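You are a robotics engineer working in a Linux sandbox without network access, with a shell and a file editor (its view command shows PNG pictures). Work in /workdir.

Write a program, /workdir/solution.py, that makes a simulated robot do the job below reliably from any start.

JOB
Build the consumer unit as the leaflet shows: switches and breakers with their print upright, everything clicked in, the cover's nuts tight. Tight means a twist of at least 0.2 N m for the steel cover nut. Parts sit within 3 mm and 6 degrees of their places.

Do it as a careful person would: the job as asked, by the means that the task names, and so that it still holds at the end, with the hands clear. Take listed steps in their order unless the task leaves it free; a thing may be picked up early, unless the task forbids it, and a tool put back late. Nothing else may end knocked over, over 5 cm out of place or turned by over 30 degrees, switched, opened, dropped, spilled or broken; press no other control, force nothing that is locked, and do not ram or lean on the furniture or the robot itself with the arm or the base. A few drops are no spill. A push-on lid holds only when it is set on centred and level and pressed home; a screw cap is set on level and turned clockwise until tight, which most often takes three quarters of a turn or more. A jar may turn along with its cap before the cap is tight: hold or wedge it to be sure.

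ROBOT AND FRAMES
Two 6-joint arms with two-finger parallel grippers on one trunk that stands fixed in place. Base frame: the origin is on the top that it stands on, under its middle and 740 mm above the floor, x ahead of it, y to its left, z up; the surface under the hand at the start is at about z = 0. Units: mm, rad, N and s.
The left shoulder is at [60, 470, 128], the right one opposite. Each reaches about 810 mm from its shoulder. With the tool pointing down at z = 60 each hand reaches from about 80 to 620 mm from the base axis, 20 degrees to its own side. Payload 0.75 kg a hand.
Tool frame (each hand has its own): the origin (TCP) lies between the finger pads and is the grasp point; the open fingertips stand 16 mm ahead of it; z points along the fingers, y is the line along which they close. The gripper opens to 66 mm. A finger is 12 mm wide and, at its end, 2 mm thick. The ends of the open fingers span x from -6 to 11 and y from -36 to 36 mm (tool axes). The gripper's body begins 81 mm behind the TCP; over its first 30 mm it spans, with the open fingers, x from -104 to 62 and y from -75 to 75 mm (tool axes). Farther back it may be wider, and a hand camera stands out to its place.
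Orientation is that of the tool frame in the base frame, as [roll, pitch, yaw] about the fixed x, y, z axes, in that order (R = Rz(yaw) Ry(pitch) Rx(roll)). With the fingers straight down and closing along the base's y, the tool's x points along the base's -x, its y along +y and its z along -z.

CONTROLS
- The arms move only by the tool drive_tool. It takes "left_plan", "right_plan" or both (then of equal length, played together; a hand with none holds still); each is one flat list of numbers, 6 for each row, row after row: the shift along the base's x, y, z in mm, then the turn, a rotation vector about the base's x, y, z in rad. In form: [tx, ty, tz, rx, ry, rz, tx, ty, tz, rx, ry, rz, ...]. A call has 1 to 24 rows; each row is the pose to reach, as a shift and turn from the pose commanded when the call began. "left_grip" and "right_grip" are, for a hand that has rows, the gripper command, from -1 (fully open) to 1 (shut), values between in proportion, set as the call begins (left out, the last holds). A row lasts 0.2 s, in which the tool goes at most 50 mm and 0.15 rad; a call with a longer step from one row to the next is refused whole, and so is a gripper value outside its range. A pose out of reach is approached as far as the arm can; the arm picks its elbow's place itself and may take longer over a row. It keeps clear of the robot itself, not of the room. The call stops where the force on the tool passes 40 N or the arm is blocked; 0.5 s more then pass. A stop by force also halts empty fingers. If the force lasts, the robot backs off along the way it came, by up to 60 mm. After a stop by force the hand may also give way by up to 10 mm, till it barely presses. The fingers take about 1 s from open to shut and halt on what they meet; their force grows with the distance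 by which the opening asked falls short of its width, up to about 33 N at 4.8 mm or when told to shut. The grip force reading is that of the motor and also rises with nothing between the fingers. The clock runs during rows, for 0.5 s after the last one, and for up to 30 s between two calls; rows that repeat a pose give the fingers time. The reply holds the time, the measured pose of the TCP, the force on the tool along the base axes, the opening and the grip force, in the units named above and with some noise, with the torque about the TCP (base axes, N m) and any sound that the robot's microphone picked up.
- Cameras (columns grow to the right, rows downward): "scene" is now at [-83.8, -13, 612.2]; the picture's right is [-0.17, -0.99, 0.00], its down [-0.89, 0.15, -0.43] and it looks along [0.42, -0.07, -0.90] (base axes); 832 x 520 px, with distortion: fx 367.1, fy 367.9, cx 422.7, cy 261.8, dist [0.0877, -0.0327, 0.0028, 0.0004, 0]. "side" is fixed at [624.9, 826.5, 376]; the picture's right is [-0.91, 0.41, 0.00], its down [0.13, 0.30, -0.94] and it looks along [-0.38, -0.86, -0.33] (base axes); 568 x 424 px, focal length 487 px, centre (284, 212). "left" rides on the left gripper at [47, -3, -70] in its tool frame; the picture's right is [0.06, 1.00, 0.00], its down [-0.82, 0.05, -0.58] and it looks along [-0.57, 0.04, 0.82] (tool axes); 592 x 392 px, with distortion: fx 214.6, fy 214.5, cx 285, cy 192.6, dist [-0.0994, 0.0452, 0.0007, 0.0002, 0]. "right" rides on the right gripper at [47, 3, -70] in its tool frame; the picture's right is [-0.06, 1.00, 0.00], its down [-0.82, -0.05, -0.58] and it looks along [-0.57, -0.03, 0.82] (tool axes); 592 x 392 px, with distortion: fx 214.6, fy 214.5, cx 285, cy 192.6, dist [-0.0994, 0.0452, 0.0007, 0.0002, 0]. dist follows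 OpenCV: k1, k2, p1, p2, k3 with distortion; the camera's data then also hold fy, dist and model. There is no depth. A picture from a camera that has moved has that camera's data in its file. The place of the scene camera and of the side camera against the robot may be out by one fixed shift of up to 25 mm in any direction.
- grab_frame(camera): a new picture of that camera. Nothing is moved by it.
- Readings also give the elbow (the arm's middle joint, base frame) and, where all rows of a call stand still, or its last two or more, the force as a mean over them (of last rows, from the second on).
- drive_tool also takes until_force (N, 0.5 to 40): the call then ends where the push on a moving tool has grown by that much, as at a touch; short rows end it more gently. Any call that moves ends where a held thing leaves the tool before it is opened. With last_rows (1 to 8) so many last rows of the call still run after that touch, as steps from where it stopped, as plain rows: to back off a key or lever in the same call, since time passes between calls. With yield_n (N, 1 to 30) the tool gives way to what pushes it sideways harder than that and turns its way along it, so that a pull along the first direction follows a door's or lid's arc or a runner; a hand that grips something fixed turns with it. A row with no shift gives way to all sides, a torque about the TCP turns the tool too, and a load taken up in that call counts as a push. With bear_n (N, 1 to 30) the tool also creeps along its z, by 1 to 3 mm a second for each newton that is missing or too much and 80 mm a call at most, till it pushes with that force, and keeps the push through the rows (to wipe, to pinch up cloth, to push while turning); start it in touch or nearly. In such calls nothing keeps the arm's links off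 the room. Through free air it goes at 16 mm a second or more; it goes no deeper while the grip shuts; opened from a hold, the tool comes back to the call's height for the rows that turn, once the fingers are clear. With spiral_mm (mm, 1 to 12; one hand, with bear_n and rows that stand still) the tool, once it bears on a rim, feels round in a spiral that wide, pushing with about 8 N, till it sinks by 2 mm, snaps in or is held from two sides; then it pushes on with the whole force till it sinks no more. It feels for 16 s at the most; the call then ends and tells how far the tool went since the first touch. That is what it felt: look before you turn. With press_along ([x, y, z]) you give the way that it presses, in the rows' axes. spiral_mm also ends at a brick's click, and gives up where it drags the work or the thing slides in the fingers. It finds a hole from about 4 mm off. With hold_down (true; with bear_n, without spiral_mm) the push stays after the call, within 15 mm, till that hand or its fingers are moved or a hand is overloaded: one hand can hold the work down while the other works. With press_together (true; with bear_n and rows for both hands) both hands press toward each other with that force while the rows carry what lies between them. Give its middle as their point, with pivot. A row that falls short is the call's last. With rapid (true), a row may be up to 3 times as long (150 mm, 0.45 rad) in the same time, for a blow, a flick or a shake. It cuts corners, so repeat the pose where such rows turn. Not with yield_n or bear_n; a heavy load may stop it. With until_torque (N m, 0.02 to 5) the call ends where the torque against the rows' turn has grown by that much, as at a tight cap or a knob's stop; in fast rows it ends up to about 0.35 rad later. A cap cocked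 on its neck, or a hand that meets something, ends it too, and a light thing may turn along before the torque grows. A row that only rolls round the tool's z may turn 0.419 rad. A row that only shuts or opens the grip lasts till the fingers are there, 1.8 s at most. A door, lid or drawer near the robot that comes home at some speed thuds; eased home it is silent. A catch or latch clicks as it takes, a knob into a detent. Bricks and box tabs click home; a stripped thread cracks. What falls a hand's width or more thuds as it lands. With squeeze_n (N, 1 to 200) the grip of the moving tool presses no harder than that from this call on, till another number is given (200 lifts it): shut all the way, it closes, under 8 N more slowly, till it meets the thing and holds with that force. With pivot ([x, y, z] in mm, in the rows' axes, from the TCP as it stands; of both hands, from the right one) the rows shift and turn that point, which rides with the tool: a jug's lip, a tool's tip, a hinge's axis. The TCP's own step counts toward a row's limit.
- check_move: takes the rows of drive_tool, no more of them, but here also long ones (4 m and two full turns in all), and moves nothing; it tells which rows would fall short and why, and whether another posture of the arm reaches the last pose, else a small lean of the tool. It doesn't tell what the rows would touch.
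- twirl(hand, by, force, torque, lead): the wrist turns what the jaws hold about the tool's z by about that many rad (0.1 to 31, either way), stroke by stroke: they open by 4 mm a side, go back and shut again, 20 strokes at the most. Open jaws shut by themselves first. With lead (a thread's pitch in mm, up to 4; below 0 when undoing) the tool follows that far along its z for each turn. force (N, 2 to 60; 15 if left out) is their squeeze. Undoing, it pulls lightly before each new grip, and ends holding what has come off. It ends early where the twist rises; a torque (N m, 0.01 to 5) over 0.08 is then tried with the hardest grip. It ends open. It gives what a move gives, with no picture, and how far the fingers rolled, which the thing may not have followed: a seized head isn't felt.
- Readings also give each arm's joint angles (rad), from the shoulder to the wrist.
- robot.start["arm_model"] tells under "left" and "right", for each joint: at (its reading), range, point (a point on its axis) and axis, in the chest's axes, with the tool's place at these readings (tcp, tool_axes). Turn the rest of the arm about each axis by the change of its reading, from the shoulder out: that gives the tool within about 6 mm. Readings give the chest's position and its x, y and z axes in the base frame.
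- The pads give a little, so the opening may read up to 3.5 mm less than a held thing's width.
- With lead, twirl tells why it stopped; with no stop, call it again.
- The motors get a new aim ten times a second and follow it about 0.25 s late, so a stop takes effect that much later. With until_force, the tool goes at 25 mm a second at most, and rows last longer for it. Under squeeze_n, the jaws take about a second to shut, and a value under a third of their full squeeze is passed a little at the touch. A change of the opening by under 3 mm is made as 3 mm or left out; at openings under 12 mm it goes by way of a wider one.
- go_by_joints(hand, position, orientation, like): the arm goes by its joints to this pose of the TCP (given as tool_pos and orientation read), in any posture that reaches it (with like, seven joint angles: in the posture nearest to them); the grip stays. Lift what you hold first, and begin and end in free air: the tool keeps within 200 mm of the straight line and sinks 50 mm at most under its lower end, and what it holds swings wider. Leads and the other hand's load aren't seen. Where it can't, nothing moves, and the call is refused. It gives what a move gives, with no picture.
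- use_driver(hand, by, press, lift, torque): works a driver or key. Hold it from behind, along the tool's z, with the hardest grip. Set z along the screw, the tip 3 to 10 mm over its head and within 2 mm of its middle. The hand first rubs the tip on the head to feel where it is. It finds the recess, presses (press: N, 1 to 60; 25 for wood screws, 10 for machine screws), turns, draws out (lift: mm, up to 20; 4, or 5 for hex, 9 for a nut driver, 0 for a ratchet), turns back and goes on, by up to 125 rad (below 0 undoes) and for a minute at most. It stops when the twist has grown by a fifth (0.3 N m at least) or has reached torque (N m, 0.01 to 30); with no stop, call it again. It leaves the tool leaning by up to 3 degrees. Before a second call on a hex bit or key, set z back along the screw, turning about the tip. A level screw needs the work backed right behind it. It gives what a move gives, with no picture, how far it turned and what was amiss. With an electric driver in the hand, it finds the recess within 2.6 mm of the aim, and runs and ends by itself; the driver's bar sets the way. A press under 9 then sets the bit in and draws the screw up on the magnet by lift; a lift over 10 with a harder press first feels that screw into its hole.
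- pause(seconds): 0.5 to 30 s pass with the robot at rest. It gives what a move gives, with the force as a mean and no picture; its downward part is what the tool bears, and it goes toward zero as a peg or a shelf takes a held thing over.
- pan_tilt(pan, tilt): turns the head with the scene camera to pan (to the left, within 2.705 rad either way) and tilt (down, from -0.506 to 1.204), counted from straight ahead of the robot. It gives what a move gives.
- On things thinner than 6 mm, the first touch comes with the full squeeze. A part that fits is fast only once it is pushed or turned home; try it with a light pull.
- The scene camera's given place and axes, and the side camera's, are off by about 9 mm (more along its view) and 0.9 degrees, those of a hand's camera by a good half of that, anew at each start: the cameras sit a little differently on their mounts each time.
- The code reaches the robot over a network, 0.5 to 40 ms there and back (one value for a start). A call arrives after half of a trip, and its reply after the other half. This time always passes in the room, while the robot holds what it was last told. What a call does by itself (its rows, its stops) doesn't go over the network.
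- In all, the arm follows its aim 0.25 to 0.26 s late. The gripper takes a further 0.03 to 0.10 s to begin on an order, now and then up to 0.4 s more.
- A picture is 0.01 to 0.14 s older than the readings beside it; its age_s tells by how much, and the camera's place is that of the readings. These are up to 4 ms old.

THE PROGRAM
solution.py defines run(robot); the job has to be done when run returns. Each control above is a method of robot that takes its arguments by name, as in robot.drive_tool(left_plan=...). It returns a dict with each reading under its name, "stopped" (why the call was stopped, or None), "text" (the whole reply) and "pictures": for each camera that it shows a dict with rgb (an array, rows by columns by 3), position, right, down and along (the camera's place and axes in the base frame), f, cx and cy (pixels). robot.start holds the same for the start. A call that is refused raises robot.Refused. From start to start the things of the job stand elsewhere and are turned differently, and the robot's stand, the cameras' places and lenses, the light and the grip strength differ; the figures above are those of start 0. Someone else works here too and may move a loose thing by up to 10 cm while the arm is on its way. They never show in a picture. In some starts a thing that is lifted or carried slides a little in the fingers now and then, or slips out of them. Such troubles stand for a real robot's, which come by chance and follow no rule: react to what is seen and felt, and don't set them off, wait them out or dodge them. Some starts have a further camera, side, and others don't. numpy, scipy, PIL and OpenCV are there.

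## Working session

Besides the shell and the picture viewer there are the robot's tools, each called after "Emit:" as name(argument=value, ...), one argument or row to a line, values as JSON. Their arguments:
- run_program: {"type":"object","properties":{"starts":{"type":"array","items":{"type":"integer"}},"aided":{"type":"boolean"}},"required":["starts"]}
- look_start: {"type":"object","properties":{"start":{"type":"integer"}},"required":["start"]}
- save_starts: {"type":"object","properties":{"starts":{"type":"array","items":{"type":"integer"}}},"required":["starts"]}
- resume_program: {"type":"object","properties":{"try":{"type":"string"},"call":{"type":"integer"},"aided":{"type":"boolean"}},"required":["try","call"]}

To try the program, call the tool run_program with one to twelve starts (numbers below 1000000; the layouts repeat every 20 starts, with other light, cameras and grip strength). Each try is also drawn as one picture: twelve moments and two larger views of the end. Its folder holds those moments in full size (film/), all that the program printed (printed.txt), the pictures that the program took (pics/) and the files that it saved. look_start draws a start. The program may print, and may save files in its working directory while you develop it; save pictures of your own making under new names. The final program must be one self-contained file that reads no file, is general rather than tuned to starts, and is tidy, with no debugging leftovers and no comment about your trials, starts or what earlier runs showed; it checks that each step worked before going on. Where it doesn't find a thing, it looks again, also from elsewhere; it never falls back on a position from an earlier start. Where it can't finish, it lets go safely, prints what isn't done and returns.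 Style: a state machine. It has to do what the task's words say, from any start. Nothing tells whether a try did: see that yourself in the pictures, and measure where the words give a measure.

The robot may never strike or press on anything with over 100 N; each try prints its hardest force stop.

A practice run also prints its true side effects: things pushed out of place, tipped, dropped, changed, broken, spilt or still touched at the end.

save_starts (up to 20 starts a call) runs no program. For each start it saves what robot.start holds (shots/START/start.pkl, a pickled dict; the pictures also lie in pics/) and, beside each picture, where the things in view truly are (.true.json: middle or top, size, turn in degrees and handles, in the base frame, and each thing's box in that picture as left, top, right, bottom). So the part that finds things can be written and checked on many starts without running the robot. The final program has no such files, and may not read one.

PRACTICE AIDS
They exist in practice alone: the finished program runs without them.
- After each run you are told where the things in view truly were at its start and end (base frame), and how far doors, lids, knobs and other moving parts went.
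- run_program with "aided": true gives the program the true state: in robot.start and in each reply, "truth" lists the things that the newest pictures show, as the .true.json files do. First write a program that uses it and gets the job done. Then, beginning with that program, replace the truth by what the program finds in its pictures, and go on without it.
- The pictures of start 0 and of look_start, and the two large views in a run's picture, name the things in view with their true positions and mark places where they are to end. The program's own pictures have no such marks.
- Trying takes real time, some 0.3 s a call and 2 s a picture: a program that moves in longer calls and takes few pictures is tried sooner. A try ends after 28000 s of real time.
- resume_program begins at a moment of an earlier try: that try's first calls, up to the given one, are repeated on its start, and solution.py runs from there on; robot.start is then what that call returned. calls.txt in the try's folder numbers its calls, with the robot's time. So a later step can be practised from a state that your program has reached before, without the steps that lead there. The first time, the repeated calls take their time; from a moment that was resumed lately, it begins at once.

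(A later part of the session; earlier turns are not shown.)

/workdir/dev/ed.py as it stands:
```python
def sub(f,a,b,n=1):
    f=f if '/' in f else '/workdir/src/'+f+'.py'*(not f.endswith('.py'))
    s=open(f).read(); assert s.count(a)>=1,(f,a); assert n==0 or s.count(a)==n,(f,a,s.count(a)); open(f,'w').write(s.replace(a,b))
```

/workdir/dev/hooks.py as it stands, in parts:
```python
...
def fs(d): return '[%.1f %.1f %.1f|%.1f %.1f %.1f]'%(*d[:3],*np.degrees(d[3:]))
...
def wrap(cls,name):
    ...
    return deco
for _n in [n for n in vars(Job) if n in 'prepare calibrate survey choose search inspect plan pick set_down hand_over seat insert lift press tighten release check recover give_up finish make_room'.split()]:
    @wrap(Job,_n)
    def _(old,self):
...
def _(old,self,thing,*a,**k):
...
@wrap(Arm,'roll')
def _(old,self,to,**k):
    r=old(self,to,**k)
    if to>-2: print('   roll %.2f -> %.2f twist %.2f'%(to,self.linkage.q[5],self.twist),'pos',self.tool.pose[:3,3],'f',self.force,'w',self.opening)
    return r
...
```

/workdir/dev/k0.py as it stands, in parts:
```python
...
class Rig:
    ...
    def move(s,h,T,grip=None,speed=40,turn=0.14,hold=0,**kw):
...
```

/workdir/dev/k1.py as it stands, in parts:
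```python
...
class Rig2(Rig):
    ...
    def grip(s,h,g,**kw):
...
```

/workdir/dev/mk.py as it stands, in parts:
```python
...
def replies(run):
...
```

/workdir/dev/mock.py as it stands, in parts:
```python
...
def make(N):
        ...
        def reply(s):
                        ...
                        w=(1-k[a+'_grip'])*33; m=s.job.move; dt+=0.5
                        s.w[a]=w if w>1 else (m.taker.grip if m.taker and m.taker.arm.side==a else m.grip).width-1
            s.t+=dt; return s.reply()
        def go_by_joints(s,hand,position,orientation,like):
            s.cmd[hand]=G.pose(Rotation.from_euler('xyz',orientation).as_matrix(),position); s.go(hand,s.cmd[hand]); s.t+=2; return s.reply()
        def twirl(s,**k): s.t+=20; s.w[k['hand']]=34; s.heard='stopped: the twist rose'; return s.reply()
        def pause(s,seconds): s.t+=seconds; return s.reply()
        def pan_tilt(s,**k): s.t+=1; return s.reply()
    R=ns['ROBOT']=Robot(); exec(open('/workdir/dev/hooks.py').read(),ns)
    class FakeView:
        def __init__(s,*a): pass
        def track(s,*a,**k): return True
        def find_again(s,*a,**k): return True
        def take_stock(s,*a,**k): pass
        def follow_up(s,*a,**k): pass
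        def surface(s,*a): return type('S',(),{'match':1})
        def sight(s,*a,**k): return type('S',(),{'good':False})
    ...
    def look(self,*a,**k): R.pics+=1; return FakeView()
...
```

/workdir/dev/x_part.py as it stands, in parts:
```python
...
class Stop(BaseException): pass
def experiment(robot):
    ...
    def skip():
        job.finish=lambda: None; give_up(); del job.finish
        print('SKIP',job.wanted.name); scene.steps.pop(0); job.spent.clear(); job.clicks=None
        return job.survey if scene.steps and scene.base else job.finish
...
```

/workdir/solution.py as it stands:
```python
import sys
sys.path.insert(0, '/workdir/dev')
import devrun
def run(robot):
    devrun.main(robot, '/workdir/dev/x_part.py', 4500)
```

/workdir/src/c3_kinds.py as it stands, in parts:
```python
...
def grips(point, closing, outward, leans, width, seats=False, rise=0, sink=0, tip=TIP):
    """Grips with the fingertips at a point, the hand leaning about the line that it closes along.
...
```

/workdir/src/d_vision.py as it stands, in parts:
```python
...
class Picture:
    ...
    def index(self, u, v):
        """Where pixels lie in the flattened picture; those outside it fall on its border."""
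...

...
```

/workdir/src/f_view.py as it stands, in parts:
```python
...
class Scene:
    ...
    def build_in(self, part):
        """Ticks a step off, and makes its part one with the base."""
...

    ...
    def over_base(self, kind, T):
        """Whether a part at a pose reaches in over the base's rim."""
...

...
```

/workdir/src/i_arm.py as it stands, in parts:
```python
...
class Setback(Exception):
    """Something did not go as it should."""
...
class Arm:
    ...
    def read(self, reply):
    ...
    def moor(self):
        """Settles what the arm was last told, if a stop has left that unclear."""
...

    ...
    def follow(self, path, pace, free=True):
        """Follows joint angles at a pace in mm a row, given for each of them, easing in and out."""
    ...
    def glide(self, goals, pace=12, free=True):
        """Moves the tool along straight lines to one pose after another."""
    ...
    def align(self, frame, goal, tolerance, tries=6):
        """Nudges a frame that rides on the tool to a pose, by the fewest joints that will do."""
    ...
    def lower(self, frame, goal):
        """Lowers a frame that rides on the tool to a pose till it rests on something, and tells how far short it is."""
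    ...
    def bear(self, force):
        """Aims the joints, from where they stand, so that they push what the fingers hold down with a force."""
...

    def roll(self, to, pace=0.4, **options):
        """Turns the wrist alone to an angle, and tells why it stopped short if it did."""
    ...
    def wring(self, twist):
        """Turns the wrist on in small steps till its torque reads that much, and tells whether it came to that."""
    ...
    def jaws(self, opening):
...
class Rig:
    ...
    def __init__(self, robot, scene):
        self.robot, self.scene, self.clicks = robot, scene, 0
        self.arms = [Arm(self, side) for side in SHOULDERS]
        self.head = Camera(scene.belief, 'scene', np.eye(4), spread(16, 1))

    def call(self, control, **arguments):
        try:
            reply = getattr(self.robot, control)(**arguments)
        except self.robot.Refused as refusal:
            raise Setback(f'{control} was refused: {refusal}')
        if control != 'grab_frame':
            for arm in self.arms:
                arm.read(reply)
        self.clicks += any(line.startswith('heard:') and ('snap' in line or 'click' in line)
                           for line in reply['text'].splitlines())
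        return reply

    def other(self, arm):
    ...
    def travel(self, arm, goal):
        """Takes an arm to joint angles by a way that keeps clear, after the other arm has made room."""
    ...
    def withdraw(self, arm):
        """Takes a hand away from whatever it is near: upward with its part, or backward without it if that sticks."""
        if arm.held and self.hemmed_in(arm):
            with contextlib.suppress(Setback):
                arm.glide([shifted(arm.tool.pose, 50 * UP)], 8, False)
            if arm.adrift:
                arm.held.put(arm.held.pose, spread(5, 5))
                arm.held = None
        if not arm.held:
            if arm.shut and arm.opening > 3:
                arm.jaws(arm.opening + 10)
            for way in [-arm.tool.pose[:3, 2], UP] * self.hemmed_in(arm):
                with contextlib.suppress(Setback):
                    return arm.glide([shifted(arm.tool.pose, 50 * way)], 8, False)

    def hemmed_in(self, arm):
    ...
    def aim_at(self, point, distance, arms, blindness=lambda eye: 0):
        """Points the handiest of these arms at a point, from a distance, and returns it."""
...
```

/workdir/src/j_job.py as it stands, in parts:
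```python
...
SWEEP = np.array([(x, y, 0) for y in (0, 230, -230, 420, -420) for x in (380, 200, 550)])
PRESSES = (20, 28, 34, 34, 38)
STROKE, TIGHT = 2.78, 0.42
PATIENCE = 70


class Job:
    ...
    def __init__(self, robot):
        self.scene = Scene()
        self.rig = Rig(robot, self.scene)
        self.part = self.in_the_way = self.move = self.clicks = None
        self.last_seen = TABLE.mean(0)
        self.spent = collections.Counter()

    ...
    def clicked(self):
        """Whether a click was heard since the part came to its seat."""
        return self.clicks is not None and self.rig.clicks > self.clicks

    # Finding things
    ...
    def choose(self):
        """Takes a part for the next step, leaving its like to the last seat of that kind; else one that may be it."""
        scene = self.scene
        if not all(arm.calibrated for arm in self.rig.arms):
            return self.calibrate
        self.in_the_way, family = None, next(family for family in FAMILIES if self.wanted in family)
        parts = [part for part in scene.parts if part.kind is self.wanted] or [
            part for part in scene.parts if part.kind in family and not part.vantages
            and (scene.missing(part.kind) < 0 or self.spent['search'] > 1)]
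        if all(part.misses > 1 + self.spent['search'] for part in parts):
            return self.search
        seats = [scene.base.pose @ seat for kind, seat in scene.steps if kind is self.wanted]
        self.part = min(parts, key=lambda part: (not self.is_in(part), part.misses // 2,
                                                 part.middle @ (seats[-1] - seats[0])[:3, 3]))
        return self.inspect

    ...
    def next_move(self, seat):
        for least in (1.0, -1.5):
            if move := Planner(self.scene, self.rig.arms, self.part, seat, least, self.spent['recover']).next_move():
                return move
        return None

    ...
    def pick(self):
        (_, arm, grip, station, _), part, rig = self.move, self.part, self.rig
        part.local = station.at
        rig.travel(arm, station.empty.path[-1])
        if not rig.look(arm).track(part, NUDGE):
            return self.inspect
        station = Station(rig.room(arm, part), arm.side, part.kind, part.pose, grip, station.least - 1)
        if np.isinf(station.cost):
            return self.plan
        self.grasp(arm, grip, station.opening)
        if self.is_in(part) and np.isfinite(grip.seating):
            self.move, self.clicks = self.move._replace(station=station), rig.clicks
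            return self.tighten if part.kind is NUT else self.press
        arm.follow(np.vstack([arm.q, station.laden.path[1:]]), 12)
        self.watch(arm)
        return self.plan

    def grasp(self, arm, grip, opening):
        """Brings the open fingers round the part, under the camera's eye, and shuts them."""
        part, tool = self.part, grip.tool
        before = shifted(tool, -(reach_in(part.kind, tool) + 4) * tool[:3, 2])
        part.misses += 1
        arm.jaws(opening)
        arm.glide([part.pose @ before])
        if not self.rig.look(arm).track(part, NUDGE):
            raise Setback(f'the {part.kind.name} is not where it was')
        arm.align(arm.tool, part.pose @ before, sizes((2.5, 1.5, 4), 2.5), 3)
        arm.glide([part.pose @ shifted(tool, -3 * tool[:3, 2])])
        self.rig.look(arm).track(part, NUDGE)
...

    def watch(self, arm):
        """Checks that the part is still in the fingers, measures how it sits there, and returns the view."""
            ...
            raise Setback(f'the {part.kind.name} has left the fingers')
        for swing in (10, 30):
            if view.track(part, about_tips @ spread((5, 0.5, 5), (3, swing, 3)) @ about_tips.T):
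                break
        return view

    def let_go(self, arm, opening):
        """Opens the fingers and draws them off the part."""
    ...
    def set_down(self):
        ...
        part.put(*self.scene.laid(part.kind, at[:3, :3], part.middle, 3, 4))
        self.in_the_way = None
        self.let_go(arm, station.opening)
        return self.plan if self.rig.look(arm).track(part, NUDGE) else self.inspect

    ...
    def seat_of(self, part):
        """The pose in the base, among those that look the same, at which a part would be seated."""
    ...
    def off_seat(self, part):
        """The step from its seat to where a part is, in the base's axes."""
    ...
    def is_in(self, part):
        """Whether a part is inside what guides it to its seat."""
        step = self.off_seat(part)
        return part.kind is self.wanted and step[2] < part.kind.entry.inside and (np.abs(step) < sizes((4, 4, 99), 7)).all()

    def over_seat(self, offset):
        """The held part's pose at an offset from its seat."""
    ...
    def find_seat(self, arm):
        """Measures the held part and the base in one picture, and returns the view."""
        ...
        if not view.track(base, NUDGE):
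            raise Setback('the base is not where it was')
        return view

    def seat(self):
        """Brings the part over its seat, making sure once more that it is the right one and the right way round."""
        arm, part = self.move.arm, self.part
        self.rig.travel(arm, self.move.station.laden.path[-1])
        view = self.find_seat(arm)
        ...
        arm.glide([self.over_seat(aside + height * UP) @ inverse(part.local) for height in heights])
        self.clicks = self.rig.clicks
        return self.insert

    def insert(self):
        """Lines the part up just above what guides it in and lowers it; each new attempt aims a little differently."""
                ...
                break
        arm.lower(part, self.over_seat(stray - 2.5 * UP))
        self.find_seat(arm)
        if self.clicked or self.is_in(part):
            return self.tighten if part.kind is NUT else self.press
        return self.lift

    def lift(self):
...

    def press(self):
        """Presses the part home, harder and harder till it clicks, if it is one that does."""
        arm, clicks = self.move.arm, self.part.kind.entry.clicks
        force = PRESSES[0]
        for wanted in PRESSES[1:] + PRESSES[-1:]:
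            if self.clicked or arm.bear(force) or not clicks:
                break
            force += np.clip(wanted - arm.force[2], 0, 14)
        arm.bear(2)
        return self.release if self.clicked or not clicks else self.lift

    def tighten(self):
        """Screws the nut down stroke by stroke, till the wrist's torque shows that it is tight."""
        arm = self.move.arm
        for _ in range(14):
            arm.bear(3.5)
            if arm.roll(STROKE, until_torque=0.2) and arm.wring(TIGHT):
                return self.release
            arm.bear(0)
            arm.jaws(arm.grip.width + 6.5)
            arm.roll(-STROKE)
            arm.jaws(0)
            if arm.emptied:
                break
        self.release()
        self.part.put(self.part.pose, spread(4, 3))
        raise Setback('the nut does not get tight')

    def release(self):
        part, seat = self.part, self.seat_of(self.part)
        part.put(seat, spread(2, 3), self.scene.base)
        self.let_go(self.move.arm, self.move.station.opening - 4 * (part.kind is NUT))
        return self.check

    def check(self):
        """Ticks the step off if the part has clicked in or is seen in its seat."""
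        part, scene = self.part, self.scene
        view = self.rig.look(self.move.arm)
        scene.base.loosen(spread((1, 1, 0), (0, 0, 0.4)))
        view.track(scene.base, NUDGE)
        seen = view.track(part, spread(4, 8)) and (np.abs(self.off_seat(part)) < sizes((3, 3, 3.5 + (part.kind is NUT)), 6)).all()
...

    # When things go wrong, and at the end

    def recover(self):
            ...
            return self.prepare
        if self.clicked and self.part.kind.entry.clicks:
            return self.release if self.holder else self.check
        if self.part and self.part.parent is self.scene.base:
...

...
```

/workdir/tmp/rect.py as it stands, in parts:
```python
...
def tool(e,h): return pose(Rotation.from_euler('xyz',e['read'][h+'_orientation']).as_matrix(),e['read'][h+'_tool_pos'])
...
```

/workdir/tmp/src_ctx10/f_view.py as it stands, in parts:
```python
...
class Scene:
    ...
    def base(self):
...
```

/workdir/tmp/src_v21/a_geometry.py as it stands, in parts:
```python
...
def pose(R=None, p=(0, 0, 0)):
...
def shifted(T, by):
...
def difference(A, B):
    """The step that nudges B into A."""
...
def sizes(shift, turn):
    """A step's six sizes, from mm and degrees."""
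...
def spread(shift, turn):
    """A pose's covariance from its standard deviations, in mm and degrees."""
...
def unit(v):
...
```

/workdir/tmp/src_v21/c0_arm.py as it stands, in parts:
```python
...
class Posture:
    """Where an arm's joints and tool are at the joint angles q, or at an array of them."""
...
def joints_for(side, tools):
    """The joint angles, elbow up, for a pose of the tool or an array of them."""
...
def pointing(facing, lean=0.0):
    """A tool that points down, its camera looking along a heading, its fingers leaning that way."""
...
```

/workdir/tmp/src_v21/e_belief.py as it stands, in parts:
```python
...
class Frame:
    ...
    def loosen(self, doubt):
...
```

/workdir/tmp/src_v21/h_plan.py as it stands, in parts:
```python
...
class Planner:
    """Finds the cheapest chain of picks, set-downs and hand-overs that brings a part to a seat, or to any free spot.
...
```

```bash
cd /workdir; export OMP_NUM_THREADS=1 OPENBLAS_NUM_THREADS=1; cat > tmp/d1.py <<'E'
import sys,glob,os; sys.path.insert(0,'/workdir/dev')
import mk,numpy as np,re
for d in sorted(glob.glob('/workdir/runs/%s*'%sys.argv[1])):
    run=os.path.basename(d)
    try: R=[r for r in mk.replies(run) if 'refused' not in r[2]]
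    except Exception: continue
    states=[(int(m.group(2)),m.group(1),m.group(3)) for m in re.finditer(r'^== (\w+) +#(\d+) t\d+ ?(.*)$',open(d+'/out.txt').read(),re.M)] if os.path.exists(d+'/out.txt') else []
    shut={}
    for n,(name,a,r) in enumerate(R):
        for s in ('left','right'):
            if a.get(s+'_grip')==1 and 't' in r: shut[s]=(r['t'],np.array(r[s+'_tool_pos']))
        if r.get('stopped') and ('left the' in r['stopped'] or 'held' in r['stopped']):
            s='left' if 'left_plan' in a else 'right'; st=[x for x in states if x[0]<n][-1:]
            print(run,n,st,s,'at',r[s+'_tool_pos'],'t since shut %.1f'%(r['t']-shut[s][0]),'from',shut[s][1])
E
python3 tmp/d1.py 0; python3 - <<'E'
import sys; sys.path.insert(0,'/workdir/dev')
import mk,numpy as np
from scipy.spatial.transform import Rotation
for st in (31,32,33):
    R=mk.replies('021_start%d'%st); out=[]
    for name,a,r in R:
        for s in ('left','right'):
            p=a.get(s+'_plan')
            if p and 't' in r and abs(p[-1])>2 and np.abs(p[-6:-3]).max()<0.1:
                z=Rotation.from_euler('xyz',r[s+'_orientation']).as_matrix()[:,2]; out.append('%s%.2f'%('>' if p[-1]<0 else '<',-z@r[s+'_ft_torque']))
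    print(st,' '.join(out[:44]))
E
```

```text
013_start1 74 [(72, 'release', 'nut')] right at [405.5, -169.6, 82.0] t since shut 397.6 from [ 210.8 -115.7   30.9]
021_start31 95 [(94, 'seat', 'nut')] right at [328.0, -212.4, 145.7] t since shut 6.5 from [ 244.6 -287.6   28.2]
021_start32 206 [(148, 'tighten', 'nut')] left at [426.4, 186.7, 101.7] t since shut 6.1 from [418.2 184.  101.4]
021_start33 153 [(95, 'tighten', 'nut')] left at [419.7, 51.6, 96.8] t since shut 6.8 from [409.6  47.   97.3]
021_start33 202 [(200, 'survey', '')] left at [421.9, 277.0, 160.1] t since shut 2.6 from [420.3 194.3 104.9]
021_start34 131 [(120, 'pick', 'nut')] right at [269.7, -126.8, 86.6] t since shut 2.3 from [ 269.9 -125.1   32. ]
021_start35 180 [(167, 'pick', 'neutral bar')] left at [185.8, -9.5, 82.3] t since shut 2.3 from [185.2  -9.2  31.4]
021_start44 237 [(225, 'pick', 'trip switch')] right at [214.0, -234.4, 113.6] t since shut 2.0 from [ 213.9 -232.9   77.4]
31 >0.11 <-0.02 <-0.06 >0.11 >0.12 <-0.06 <-0.10 >0.07 >0.12 <-0.03 <-0.13 >0.13 >0.14 <-0.08 <-0.04 >0.16 >0.10 <-0.07 <-0.04 >0.10 >0.15 <-0.06 <-0.09 >0.11 >0.20 <-0.04 <-0.13 >-0.32 >0.16 <-0.08 <-0.12 >0.15 >0.14 <-0.08 <-0.12 >0.12 >0.11 <-0.15 <-0.07 >0.13 >0.15 <-0.12 <-0.09 >0.12
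32 <-0.08 <-0.08 >0.12 >0.11 <-0.11 <-0.07 >0.13 >0.12 <-0.08 <-0.13 >0.09 >0.11 <-0.09 <-0.05 >0.11 >0.14 <-0.05 <-0.03 >0.14 >0.11 <-0.12 <-0.08 >0.18 >0.09 <-0.04 <-0.06 >0.11 >-0.08 <-0.08 <-0.04 >-0.32
33 <-0.08 <-0.11 >0.15 >0.13 <-0.11 <-0.09 >0.11 >0.12 <-0.07 <-0.09 >0.09 >0.14 <-0.09 <-0.11 >0.12 >0.10 <-0.13 <-0.09 >0.14 >0.10 <-0.06 <-0.13 >0.13 >0.11 <-0.09 <-0.07 >0.12 >-0.07 <-0.07 <-0.07
```

```bash
cd /workdir; export OMP_NUM_THREADS=1 OPENBLAS_NUM_THREADS=1; cat > tmp/e4.py <<'E'
import sys; sys.path.insert(0,'/workdir/dev')
from ed import sub
J='j_job'
sub(J,'''PRESSES = (20, 28, 34, 34, 38)
STROKE, TIGHT = 2.78, 0.42
PATIENCE = 70
''','''PRESSES = (20, 28, 35, 46)
STROKE, NUT_OPENING, TIGHT = 2.78, 32.5, 0.42
PATIENCE = 110
''')
sub(J,'''        self.part = self.in_the_way = self.move = self.clicks = None
''','''        self.part = self.in_the_way = self.move = None
        self.seating = False
''')
sub(J,'''        """Whether a click was heard since the part came to its seat."""
        return self.clicks is not None and self.rig.clicks > self.clicks
''','''        """Whether the part is at its seat and was heard to click in."""
        return self.seating and self.part.kind.entry.clicks and self.rig.heard_click
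''')
sub(J,'''        self.in_the_way, family = None, next(family for family in FAMILIES if self.wanted in family)
''','''        self.in_the_way = None
''')
sub(J,'if part.kind in family and not','if part.kind in FAMILY[self.wanted] and not')
sub(J,'''        for least in (1.0, -1.5):
            if move := Planner(self.scene, self.rig.arms, self.part, seat, least, self.spent['recover']).next_move():
''','''        setbacks = self.spent['recover'] + self.spent['pick'] // 2 * bool(self.part.misses)
        for least in (1.0, -1.5):
            if move := Planner(self.scene, self.rig.arms, self.part, seat, least, setbacks).next_move():
''')
sub(J,'''        if not rig.look(arm).track(part, NUDGE):
            return self.inspect
        station''','''        part.misses += 1
        if not self.spot(arm):
            return self.inspect
        station''')
sub(J,'''            self.move, self.clicks = self.move._replace(station=station), rig.clicks
            return self.tighten if part.kind is NUT else self.press
        arm.follow(np.vstack([arm.q, station.laden.path[1:]]), 12)
        self.watch(arm)
        return self.plan
''','''            self.move, self.seating = self.move._replace(station=station), True
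            return self.regrip if part.kind is NUT else self.press
        arm.follow(np.vstack([arm.q, station.laden.path[1:]]), 12)
        self.watch(arm)
        return self.plan

    def spot(self, arm):
        """Measures the part from a hand, with the base if it is in there, and tells whether it showed."""
        view = self.rig.look(arm)
        if self.scene.over_base(self.part.kind, self.part.pose):
            self.scene.base.loosen(spread((1, 1, 0), (0, 0, 0.4)))
            view.track(self.scene.base, NUDGE)
        return view.track(self.part, spread(4, 8) if self.part.parent else NUDGE)
''')
sub(J,'''        part.misses += 1
        arm.jaws(opening)
        arm.glide([part.pose @ before])
        if not self.rig.look(arm).track(part, NUDGE):
''','''        arm.jaws(opening)
        arm.glide([part.pose @ before])
        if not self.rig.look(arm).track(part, NUDGE):
''')
sub(J,'''        for swing in (10, 30):
            if view.track(part, about_tips @ spread((5, 0.5, 5), (3, swing, 3)) @ about_tips.T):
                break
        return view
''','''        seen = any(view.track(part, about_tips @ spread((5, 0.5, 5), (3, swing, 3)) @ about_tips.T) for swing in (10, 30))
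        part.misses = 0 if seen else part.misses + 1
        return view
''')
sub(J,'''        step = self.off_seat(part)
        return part.kind is self.wanted and step[2] < part.kind.entry.inside and (np.abs(step) < sizes((4, 4, 99), 7)).all()
''','''        step, limits = self.off_seat(part), sizes((4, 4, 99), 7) * (2 if part.kind.round else 1)
        return part.kind is self.wanted and step[2] < part.kind.entry.inside and (np.abs(step) < limits).all()
''')
sub(J,'''            raise Setback('the base is not where it was')
        return view
''','''            raise Setback('the base is not where it was')
        if self.part.misses > 1:
            arm.grip = arm.grip._replace(seating=np.inf)
        if self.part.misses:
            raise Setback(f'the {self.part.kind.name} is not made out in the fingers')
        return view
''')
sub(J,'''        self.clicks = self.rig.clicks
        return self.insert
''','''        self.seating, self.rig.heard_click = True, False
        return self.insert
''')
sub(J,'''        arm.lower(part, self.over_seat(stray - 2.5 * UP))
        self.find_seat(arm)
        if self.clicked or self.is_in(part):
            return self.tighten if part.kind is NUT else self.press
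        return self.lift
''','''        if entry.meets < 10 or arm.lower(part, self.over_seat(stray + (entry.meets - 6) * UP)) < 4:
            arm.lower(part, self.over_seat(stray - 2.5 * UP))
        if self.clicked:
            return self.press
        self.find_seat(arm)
        if not self.is_in(part):
            return self.lift
        return self.regrip if part.kind is NUT else self.press
''')
s=open('/workdir/src/j_job.py').read()
a=s.index('    def press(self):'); b=s.index('    # When things go wrong')
s=s[:a]+'''    def press(self):
        """Presses the part home, harder and harder till it clicks or gives way to the side.

        One that should click and doesn't is in turn left there to be gripped anew, and lifted out.
        """
        arm, part = self.move.arm, self.part
        start, force = self.off_seat(part), 0
        for wanted in PRESSES if part.kind.entry.clicks else PRESSES[:1]:
            force += np.clip(wanted - arm.force[2], 0, 16) if force else wanted
            if self.clicked or arm.bear(force) or norm((self.off_seat(part) - start)[:2]) > 3:
                break
        arm.bear(2)
        return self.release if self.clicked or self.spent['press'] % 2 or not part.kind.entry.clicks else self.lift

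    def regrip(self):
        """Leaves the nut on its stud, turns the wrist back, and takes the nut anew, square and well down."""
        arm, part = self.move.arm, self.part
        arm.bear(0)
        arm.held = None
        part.put(shifted(self.seat_of(part), self.off_seat(part)[2] * UP), spread((0.4, 0.4, 1.2), 1), self.scene.base)
        arm.jaws(NUT_OPENING)
        self.square_up(arm, sizes((2, 2, 3), (3, 3, 180)))
        arm.roll(-STROKE)
        if not (self.spot(arm) and self.is_in(part)):
            raise Setback('the nut is not seen on its stud')
        self.square_up(arm, sizes((1, 1, 1.3), (1.5, 1.5, 180)))
        arm.jaws(0)
        return self.tighten

    def square_up(self, arm, tolerance):
        """Centres the open fingers on the stud, at the nut's height."""
        nut = self.scene.base.pose @ shifted(self.seat_of(self.part), self.off_seat(self.part)[2] * UP)
        tools = nut @ NUT.same @ NUT.grips[0].tool
        arm.align(arm.tool, tools[(tools[:, :3, 0] @ arm.tool.pose[:3, 0]).argmax()], tolerance, 4)

    def tighten(self):
        """Gives the nut a stroke, a slow one if it is nearly down; the wrist's torque tells when it is tight."""
        arm, pace = self.move.arm, 0.4 if self.off_seat(self.part)[2] > 3 else 0.12
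        arm.bear(3.5)
        for angle in (0, STROKE):
            if (arm.roll(angle, pace, until_torque=0.2) or arm.twist > 0.3) and arm.wring(TIGHT):
                return self.release
            if arm.emptied:
                raise Setback('the fingers have slipped off the nut')
        self.part.local = shifted(self.part.local, -STROKE / pi * UP)
        return self.regrip

    def release(self):
        part, seat = self.part, self.seat_of(self.part)
        part.put(seat, spread(2, 3), self.scene.base)
        self.let_go(self.move.arm, NUT_OPENING if part.kind is NUT else self.move.station.opening)
        return self.check

    def check(self):
        """Ticks the step off if the part has clicked in or, being one that doesn't click, is seen in its seat."""
        part, scene = self.part, self.scene
        seen = self.spot(self.move.arm) and (np.abs(self.off_seat(part)) < sizes((3, 3, 3.5), 6)).all()
        if not (self.clicked if part.kind.entry.clicks else seen):
            raise Setback(f'the {part.kind.name} is not home')
        scene.build_in(part)
        self.spent.clear()
        self.part, self.seating, self.rig.heard_click = None, False, False
        for part in scene.parts:
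            part.vantages.clear()
        return self.survey if scene.steps else self.finish

'''+s[b:]
open('/workdir/src/j_job.py','w').write(s)
sub(J,'''        if self.clicked and self.part.kind.entry.clicks:
''','''        if self.clicked:
''')
sub(J,'''        self.clicks = None
        return self.survey
''','''        self.seating = False
        return self.survey
''')
sub('i_arm','''        self.robot, self.scene, self.clicks = robot, scene, 0
''','''        self.robot, self.scene, self.heard_click = robot, scene, False
''')
sub('i_arm','''        self.clicks += any(line.startswith('heard:') and ('snap' in line or 'click' in line)
                           for line in reply['text'].splitlines())
''','''        self.heard_click |= any(line.startswith('heard:') and ('snap' in line or 'click' in line)
                                for line in reply['text'].splitlines())
''')
sub('i_arm','''        if arm.held and self.hemmed_in(arm):
            with''','''        arm.moor()
        if arm.held and self.hemmed_in(arm):
            with''')
sub('/workdir/dev/hooks.py','press tighten','press regrip tighten')
sub('/workdir/dev/hooks.py','''def _(old,self,to,**k):
    r=old(self,to,**k)''','''def _(old,self,to,*a,**k):
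    r=old(self,to,*a,**k)''')
sub('/workdir/dev/x_part.py','job.clicks=None','job.seating=False')
E
python3 tmp/e4.py; grep -n "clicks" src/j_job.py dev/mock.py; cat dev/brief.py; cat dev/mock.py
```

```text
src/j_job.py:49:        return self.seating and self.part.kind.entry.clicks and self.rig.heard_click
src/j_job.py:364:        """Presses the part home, harder and harder till it clicks or gives way to the side.
src/j_job.py:370:        for wanted in PRESSES if part.kind.entry.clicks else PRESSES[:1]:
src/j_job.py:375:        return self.release if self.clicked or self.spent['press'] % 2 or not part.kind.entry.clicks else self.lift
src/j_job.py:420:        if not (self.clicked if part.kind.entry.clicks else seen):
dev/mock.py:54:    def fakebear(self,f): R.t+=1.1; self.rig.clicks+=self.held.kind.entry.clicks
dev/mock.py:68:        print('SKIP',job.wanted.name); sc.steps.pop(0); job.spent.clear(); job.clicks=None
"""one line per step: python3 dev/brief.py RUN"""
import sys,glob,re
for d in sorted(glob.glob('/workdir/runs/%s*'%sys.argv[1])):
    T=open(d+'/out.txt').read().splitlines(); line=''; t=0
    S={'inspect':'i','pick':'P','set_down':'D','hand_over':'H','seat':'S','insert':'n','lift':'^','press':'p','tighten':'T','search':'?','recover':'R','make_room':'M','give_up':'GIVEUP'}
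    for l in T:
        if l.startswith('== '): line+=S.get(l.split()[1],''); t=re.search(r' t(\d+)',l).group(1)
        elif l.startswith('   BUILT'): line+=':'+l.split()[1][:4]+t+' '
        elif l.startswith('Setback'): line+='<%s>'%l[9:].replace('the ','')[:60]
        elif l.startswith('   !!') and 'thud' in l: line+='<THUD>'
        elif l.startswith('   !!') and 'force' in l.lower(): line+='!'
        elif l.startswith(('SKIP','Not done')) or 'Error' in l: line+='[%s] '%l[:90]
    print(d.split('start')[-1],line,T[-1][:14],'t'+str(t))
"""kinematic mock: python3 dev/mock.py N.. runs the whole job on tmp/sceneN.pkl with oracle vision"""
import os,sys,pickle,time,traceback,io,contextlib
os.environ['OMP_NUM_THREADS']=os.environ['OPENBLAS_NUM_THREADS']='1'
sys.path.insert(0,'/workdir/dev')
import mk,numpy as np
from scipy.spatial.transform import Rotation
def make(N):
    ns={'START':N}; mk.load_src(ns); G=type('G',(),ns); G=type('G',(),{k:staticmethod(v) if callable(v) and not isinstance(v,type) else v for k,v in ns.items() if not k.startswith('__')})
    start=pickle.load(open(f'/workdir/shots/{N%20}/start.pkl','rb')); rng=np.random.default_rng(N)
    class Robot:
        class Refused(Exception): pass
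        def __init__(s):
            s.start=start; s.n=0; s.t=0; s.truth=None; s.pics=0; s.lag=G.Lag(); s.job=None
            s.cmd={a:G.pose(Rotation.from_euler('xyz',start[a+'_orientation']).as_matrix(),start[a+'_tool_pos']) for a in ('left','right')}
            s.q={a:G.joints_for(a,T) for a,T in s.cmd.items()}; s.w={'left':66.,'right':66.}; s.heard=''
        def go(s,a,T):
            aim=G.joints_for(a,T); loads=G.Posture(a,aim).loads()
            lo,hi=aim-s.lag.at(loads,np.ones(6)),aim-s.lag.at(loads,-np.ones(6)); q=np.clip(s.q[a],lo,hi)
            s.q[a]=q+(q!=s.q[a])*rng.normal(size=6)*0.002
        def reply(s):
            s.n+=1; r={'t':s.t,'stopped':None,'text':s.heard,'pictures':{}}; s.heard=''
            for a in s.q:
                T=G.Posture(a,s.q[a]).tool; r.update({a+'_tool_pos':T[:3,3],a+'_orientation':Rotation.from_matrix(T[:3,:3]).as_euler('xyz'),a+'_force':[0,0,0],a+'_ft_torque':[0,0,0],a+'_gripper_width':s.w[a],a+'_grasp_force':0})
            return r
        def drive_tool(s,**k):
            for a in s.q:
                if a+'_plan' in k:
                    rows=np.reshape(k[a+'_plan'],(-1,6)); T0=last=s.cmd[a]; assert len(rows)<=24
                    for row in rows:
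                        T=G.nudged(T0,row); d=G.difference(T,last); assert np.linalg.norm(d[:3])<=50 and np.linalg.norm(d[3:])<=(.15 if np.linalg.norm(d[:3])>1e-6 else .419),d
                        s.go(a,T); last=T
                    s.cmd[a]=last; dt=0.2*len(rows)+.5
                    if a+'_grip' in k:
                        w=(1-k[a+'_grip'])*33; m=s.job.move; dt+=0.5
                        s.w[a]=w if w>1 else (m.taker.grip if m.taker and m.taker.arm.side==a else m.grip).width-1
            s.t+=dt; return s.reply()
        def go_by_joints(s,hand,position,orientation,like):
            s.cmd[hand]=G.pose(Rotation.from_euler('xyz',orientation).as_matrix(),position); s.go(hand,s.cmd[hand]); s.t+=2; return s.reply()
        def twirl(s,**k): s.t+=20; s.w[k['hand']]=34; s.heard='stopped: the twist rose'; return s.reply()
        def pause(s,seconds): s.t+=seconds; return s.reply()
        def pan_tilt(s,**k): s.t+=1; return s.reply()
    R=ns['ROBOT']=Robot(); exec(open('/workdir/dev/hooks.py').read(),ns)
    class FakeView:
        def __init__(s,*a): pass
        def track(s,*a,**k): return True
        def find_again(s,*a,**k): return True
        def take_stock(s,*a,**k): pass
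        def follow_up(s,*a,**k): pass
        def surface(s,*a): return type('S',(),{'match':1})
        def sight(s,*a,**k): return type('S',(),{'good':False})
        def best_way_round(s,a,b): return a
    def look(self,*a,**k): R.pics+=1; return FakeView()
    G.Rig.look=G.Rig.overview=look
    def fakebear(self,f): R.t+=1.1; self.rig.clicks+=self.held.kind.entry.clicks
    G.Arm.bear=fakebear
    def tighten(self): R.t+=60; return self.release
    G.Job.tighten=tighten
    job=R.job=G.Job(R); kinds={k.name:k for f in G.FAMILIES+((G.BENCH,G.BASE),) for k in f}; sc=job.scene
    for name,T in pickle.load(open(f'/workdir/tmp/scene{N}.pkl','rb')):
        th=G.Thing(sc.belief,kinds[name],T,G.spread((.01,.01,5),.01) if kinds[name].entry else G.spread(.01,.01))
        if name in('bench','base'): setattr(sc,name,th)
        elif G.on_table(th.middle): sc.parts.append(th); sc.settle(th)
    def prepare():
        for a in job.rig.arms: a.jump(a.home); a.calibrated=True
        return job.choose
    job.prepare=prepare
    def skip():
        print('SKIP',job.wanted.name); sc.steps.pop(0); job.spent.clear(); job.clicks=None
        for a in job.rig.arms:
            if a.held: sc.parts.remove(a.held); a.held=None; R.w[a.side]=66; a.jump(a.home)
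        return job.choose if sc.steps else None
    job.search=job.recover=skip
    return ns,G,job,R
if __name__=='__main__':
    for N in map(int,sys.argv[1:]):
        ns,G,job,R=make(N); buf=io.StringIO(); c=time.process_time()
        with contextlib.redirect_stdout(buf):
            try: job.run()
            except Exception: traceback.print_exc(file=sys.stdout)
        txt=buf.getvalue(); open(f'/workdir/tmp/mock{N}.txt','w').write(txt); line=''
        for l in txt.splitlines():
            if l.startswith('== inspect'): line+=' | '+l.split(None,4)[4][:4]+' '
            elif l.startswith('   ->'): w=l.split(); line+={'pick':'p','set_down':'d','hand_over':'h','seat':'S'}.get(w[1],w[1])+w[2][0].upper()+l.split('tilt ')[1].split()[0]+' '
            elif l.startswith(('Setback','SKIP')) or 'Error' in l: line+='<'+l[:70]+'> '
        print(N,'t%.0f calls %d pics %d cpu %.0f'%(R.t,R.n,R.pics,time.process_time()-c),line,flush=True)
```

```bash
cd /workdir; export OMP_NUM_THREADS=1 OPENBLAS_NUM_THREADS=1; cat > tmp/e5.py <<'E'
import sys; sys.path.insert(0,'/workdir/dev')
from ed import sub
sub('j_job',"self.spent['pick'] // 2 * bool(self.part.misses)","self.part.misses // 2")
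M='/workdir/dev/mock.py'
sub(M,"self.rig.clicks+=self.held.kind.entry.clicks","self.rig.heard_click=True")
sub(M,"job.clicks=None","job.seating=False")
sub(M,"""    def tighten(self): R.t+=60; return self.release
    G.Job.tighten=tighten
""","""    G.Arm.wring=lambda self,t: True
    roll=G.Arm.roll
    G.Arm.roll=lambda self,to,*a,**k: roll(self,to,*a,**k) or (to>1 and R.job.spent['tighten']>2)
""")
open('/workdir/dev/hooks.py','a').write('''@wrap(Arm,'drive')
def _(old,self,readings,ways,free=True):
    try: return old(self,readings,ways,free)
    finally:
        d=difference(Posture(self.side,readings[-1]).tool,self.reading)[:3]
        if free and norm(d)>7: print('   short',d)
@wrap(Arm,'moor')
def _(old,self):
    if self.adrift:
        p=self.reading; old(self); print('   moor',fs(difference(self.reading,p)),self.force,'ADRIFT' if self.adrift else '')
@wrap(Arm,'wring')
def _(old,self,t):
    r=old(self,t); print('   wring',r); return r
''')
sub('/workdir/dev/brief.py',"'tighten':'T'","'tighten':'t'")
E
python3 tmp/e5.py; timeout 500 python3 dev/mock.py 0 3 & timeout 500 python3 dev/mock.py 5 8; wait; tail -42 tmp/mock0.txt
```

```text
5 t1149 calls 516 pics 254 cpu 39  | grom pL1 SL0  | grom pL20 dL20 pR0 SR0  | busb pR15 SR15  | eart pL14 hL43 SR0  | neut pR9 hR43 SL15  | main pL30 dL60 pR15 SR15  | trip pL15 SL15  | yell pL15 dL15 pR15 SR15  | yell pR31 SR31  | blue pL15 dL15 pR15 SR15  | blue pL15 dL15 pR0 SR0  | gree pL15 dL15 pR0 SR1  | gree pL15 dL15 pR0 SR0  | blan pR0 dR0 pR45 dR45 pR0 SR0  | cove pR0 SR1  | nut pR0 dR0 pL0 SL0  | nut pR2 SR0 
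0 t1100 calls 496 pics 248 cpu 41  | grom pL40 dL49 pL0 SL0  | grom pL0 dL0 pR0 SR0  | busb pR18 SR0  | eart pL11 hL59 SR15  | neut pL5 hL54 SR15  | main pL0 SL0  | trip pL45 dL44 pR15 SR15  | yell pL15 SL15  | yell pL15 SL15  | blue pL45 dL45 pR0 SR0  | blue pL45 dL45 pR15 SR15  | gree pL45 dL46 pR0 SR0  | gree pL45 dL45 pR15 SR15  | blan pR0 dR0 pR30 dR60 pR0 SR0  | cove pR0 SR0  | nut pL0 SL0  | nut pR0 SR0 
3 t1171 calls 521 pics 254 cpu 34  | grom pL1 SL0  | grom pL0 dL0 pR0 SR0  | busb pR2 SR0  | eart pL16 hL43 SR0  | neut pL13 hL42 SR16  | main pL33 dL44 pR15 SR15  | trip pL46 dL45 pR15 SR15  | yell pL0 dL0 pR15 SR15  | yell pL0 dL0 pR15 SR15  | blue pL1 dL0 pR0 SR0  | blue pL0 dL0 pR0 SR0  | gree pL0 dL1 pR0 SR0  | gree pL0 dL0 pR0 SR0  | blan pR45 dR44 pR0 SR0  | cove pR0 SR0  | nut pL0 SL0  | nut pR0 SR0 
8 t1166 calls 526 pics 259 cpu 37  | grom pL0 SL0  | grom pL9 dL10 pL40 dL50 pR0 SR0  | busb pL5 hL42 SR16  | eart pL0 hL54 SR16  | neut pR15 hR46 SL15  | main pL45 dL45 pL0 SL0  | trip pL15 SL16  | yell pL0 dL0 pR15 SR15  | yell pL0 dL0 pR15 SR15  | blue pL0 dL0 pR15 SR15  | blue pL0 dL0 pR15 SR15  | gree pL0 dL0 pR0 SR0  | gree pL0 dL0 pR0 SR0  | blan pR0 SR0  | cove pR0 SR1  | nut pR0 dR0 pL0 SL0  | nut pR0 SR0 
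== plan  #459 t1012 nut
   -> pick right grip z [ 0.0  0.0 -1.0] w 26 tilt 0 at [ 305.4 -229.2   33.2] tight 8.2 q [ 44.0   9.0 119.0   0.0  53.0 -17.0]
== pick  #459 t1012 nut
   align [-0.0 0.3 -0.1|-0.1 -0.0 -0.1] -> [-0.0 0.3 -0.1|-0.1 -0.0 -0.1] 0 nudges
   align [-0.2 0.3 -2.6|-0.1 0.0 -0.1] -> [-0.5 0.2 -1.2|-0.1 0.0 0.2] 1 nudges
   shut 25
== plan  #466 t1023 nut
   -> seat right grip z [-0.0 -0.0 -1.0] w 26 tilt 0 at [ 365.6 -151.9   99.9] tight 5.5 q [ 46.0  19.0  88.0  -0.0  73.0 -16.0]
== seat  #466 t1023 nut
== insert  #468 t1027 nut
   align [-0.2 0.2 2.1|0.1 0.2 0.0] -> [-0.3 0.2 0.2|0.1 0.4 0.0] 1 nudges
   lower [-0.3 0.2 0.4|-0.0 -0.1 0.0] read [0 0 0]
   lower [0.3 0.1 -0.2|0.0 0.0 0.0] read [0 0 0]
   is_in True [-0.3 0.1 -2.7|-0.0 -0.0 0.0] 
== regrip  #474 t1036 nut
   align [-0.2 0.1 -0.3|-0.0 0.4 -0.0] -> [-0.2 0.1 -0.3|-0.0 0.4 -0.0] 0 nudges
   is_in True [-0.0 0.0 -2.7|0.0 0.0 -0.0] 
   align [-1.0 0.1 1.9|-0.2 -0.4 6.7] -> [0.5 -0.3 -0.8|0.0 0.3 6.7] 1 nudges
   shut 25
== tighten  #478 t1042 nut
   roll 0.00 -> -0.01 twist 0.00 pos [ 365.8 -151.5   97.9] f [0 0 0] w 25
   roll 2.78 -> 2.77 twist 0.00 pos [ 365.8 -151.5   97.9] f [0 0 0] w 25
== regrip  #480 t1054 nut
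   align [0.6 0.0 -1.7|-0.1 0.2 -5.4] -> [0.6 0.0 -1.7|-0.1 0.2 -5.4] 0 nudges
   is_in True [-0.0 0.0 -3.6|0.0 0.0 -0.0] 
   align [0.5 -0.3 -1.7|0.0 0.3 6.5] -> [0.5 -0.3 -0.8|0.0 0.2 6.5] 1 nudges
   shut 25
== tighten  #485 t1062 nut
   roll 0.00 -> -0.01 twist 0.00 pos [ 364.9 -152.4   96.3] f [0 0 0] w 25
   roll 2.78 -> 2.77 twist 0.00 pos [ 364.9 -152.4   96.3] f [0 0 0] w 25
== regrip  #487 t1074 nut
   align [-0.6 -0.3 -1.0|0.0 -0.3 -5.5] -> [-0.6 -0.3 -1.0|0.0 -0.3 -5.5] 0 nudges
   is_in True [-0.0 0.0 -4.4|0.0 0.0 -0.0] 
   align [-0.7 0.0 -1.0|-0.1 -0.2 6.7] -> [-0.7 0.0 -1.0|-0.1 -0.2 6.7] 0 nudges
   shut 25
== tighten  #491 t1081 nut
   roll 0.00 -> -0.01 twist 0.00 pos [ 364.9 -152.4   96.3] f [0 0 0] w 25
   roll 2.78 -> 2.77 twist 0.00 pos [ 364.9 -152.4   96.3] f [0 0 0] w 25
== release  #493 t1093 nut
== check  #495 t1096 nut
   BUILT nut [0.0 0.0 0.0|0.0 0.0 0.0] 
== finish  #495 t1096 
```

```bash
cd /workdir
cat > dev/plan.json <<'E'
{"cap":480,"31":[14,15,16],"33":[14,15,16],"54":[14,15,16],"55":[14,15,16],"39":[5,6,7,13],"44":[0,5,6],"60":[15]}
E
cat > dev/x_nut.py <<'E'
exec(open('/workdir/dev/x_part.py').read())
if START==60:
    def seat(self):
        arm=self.holder; other=self.rig.other(arm); s=1 if arm.side=='right' else -1
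        self.rig.travel(arm,joints_for(arm.side,pose(pointing(s*pi/3,1.35),(330,-s*20,170))))
        for k in range(3):
            self.rig.aim_at(self.part.middle+(0,0,10),100,[other],lambda eye: 6*abs(unit(eye-self.part.middle)@self.part.pose[:3,2]+0.3*k))
            self.rig.look(other).track(self.part,spread(3,3))
        raise Stop()
    Job.seat=seat; Job.finish=lambda self: None
E
sed -i 's/x_part.py/x_nut.py/' solution.py; cat solution.py
```

```text
import sys
sys.path.insert(0, '/workdir/dev')
import devrun
def run(robot):
    devrun.main(robot, '/workdir/dev/x_nut.py', 4500)
```

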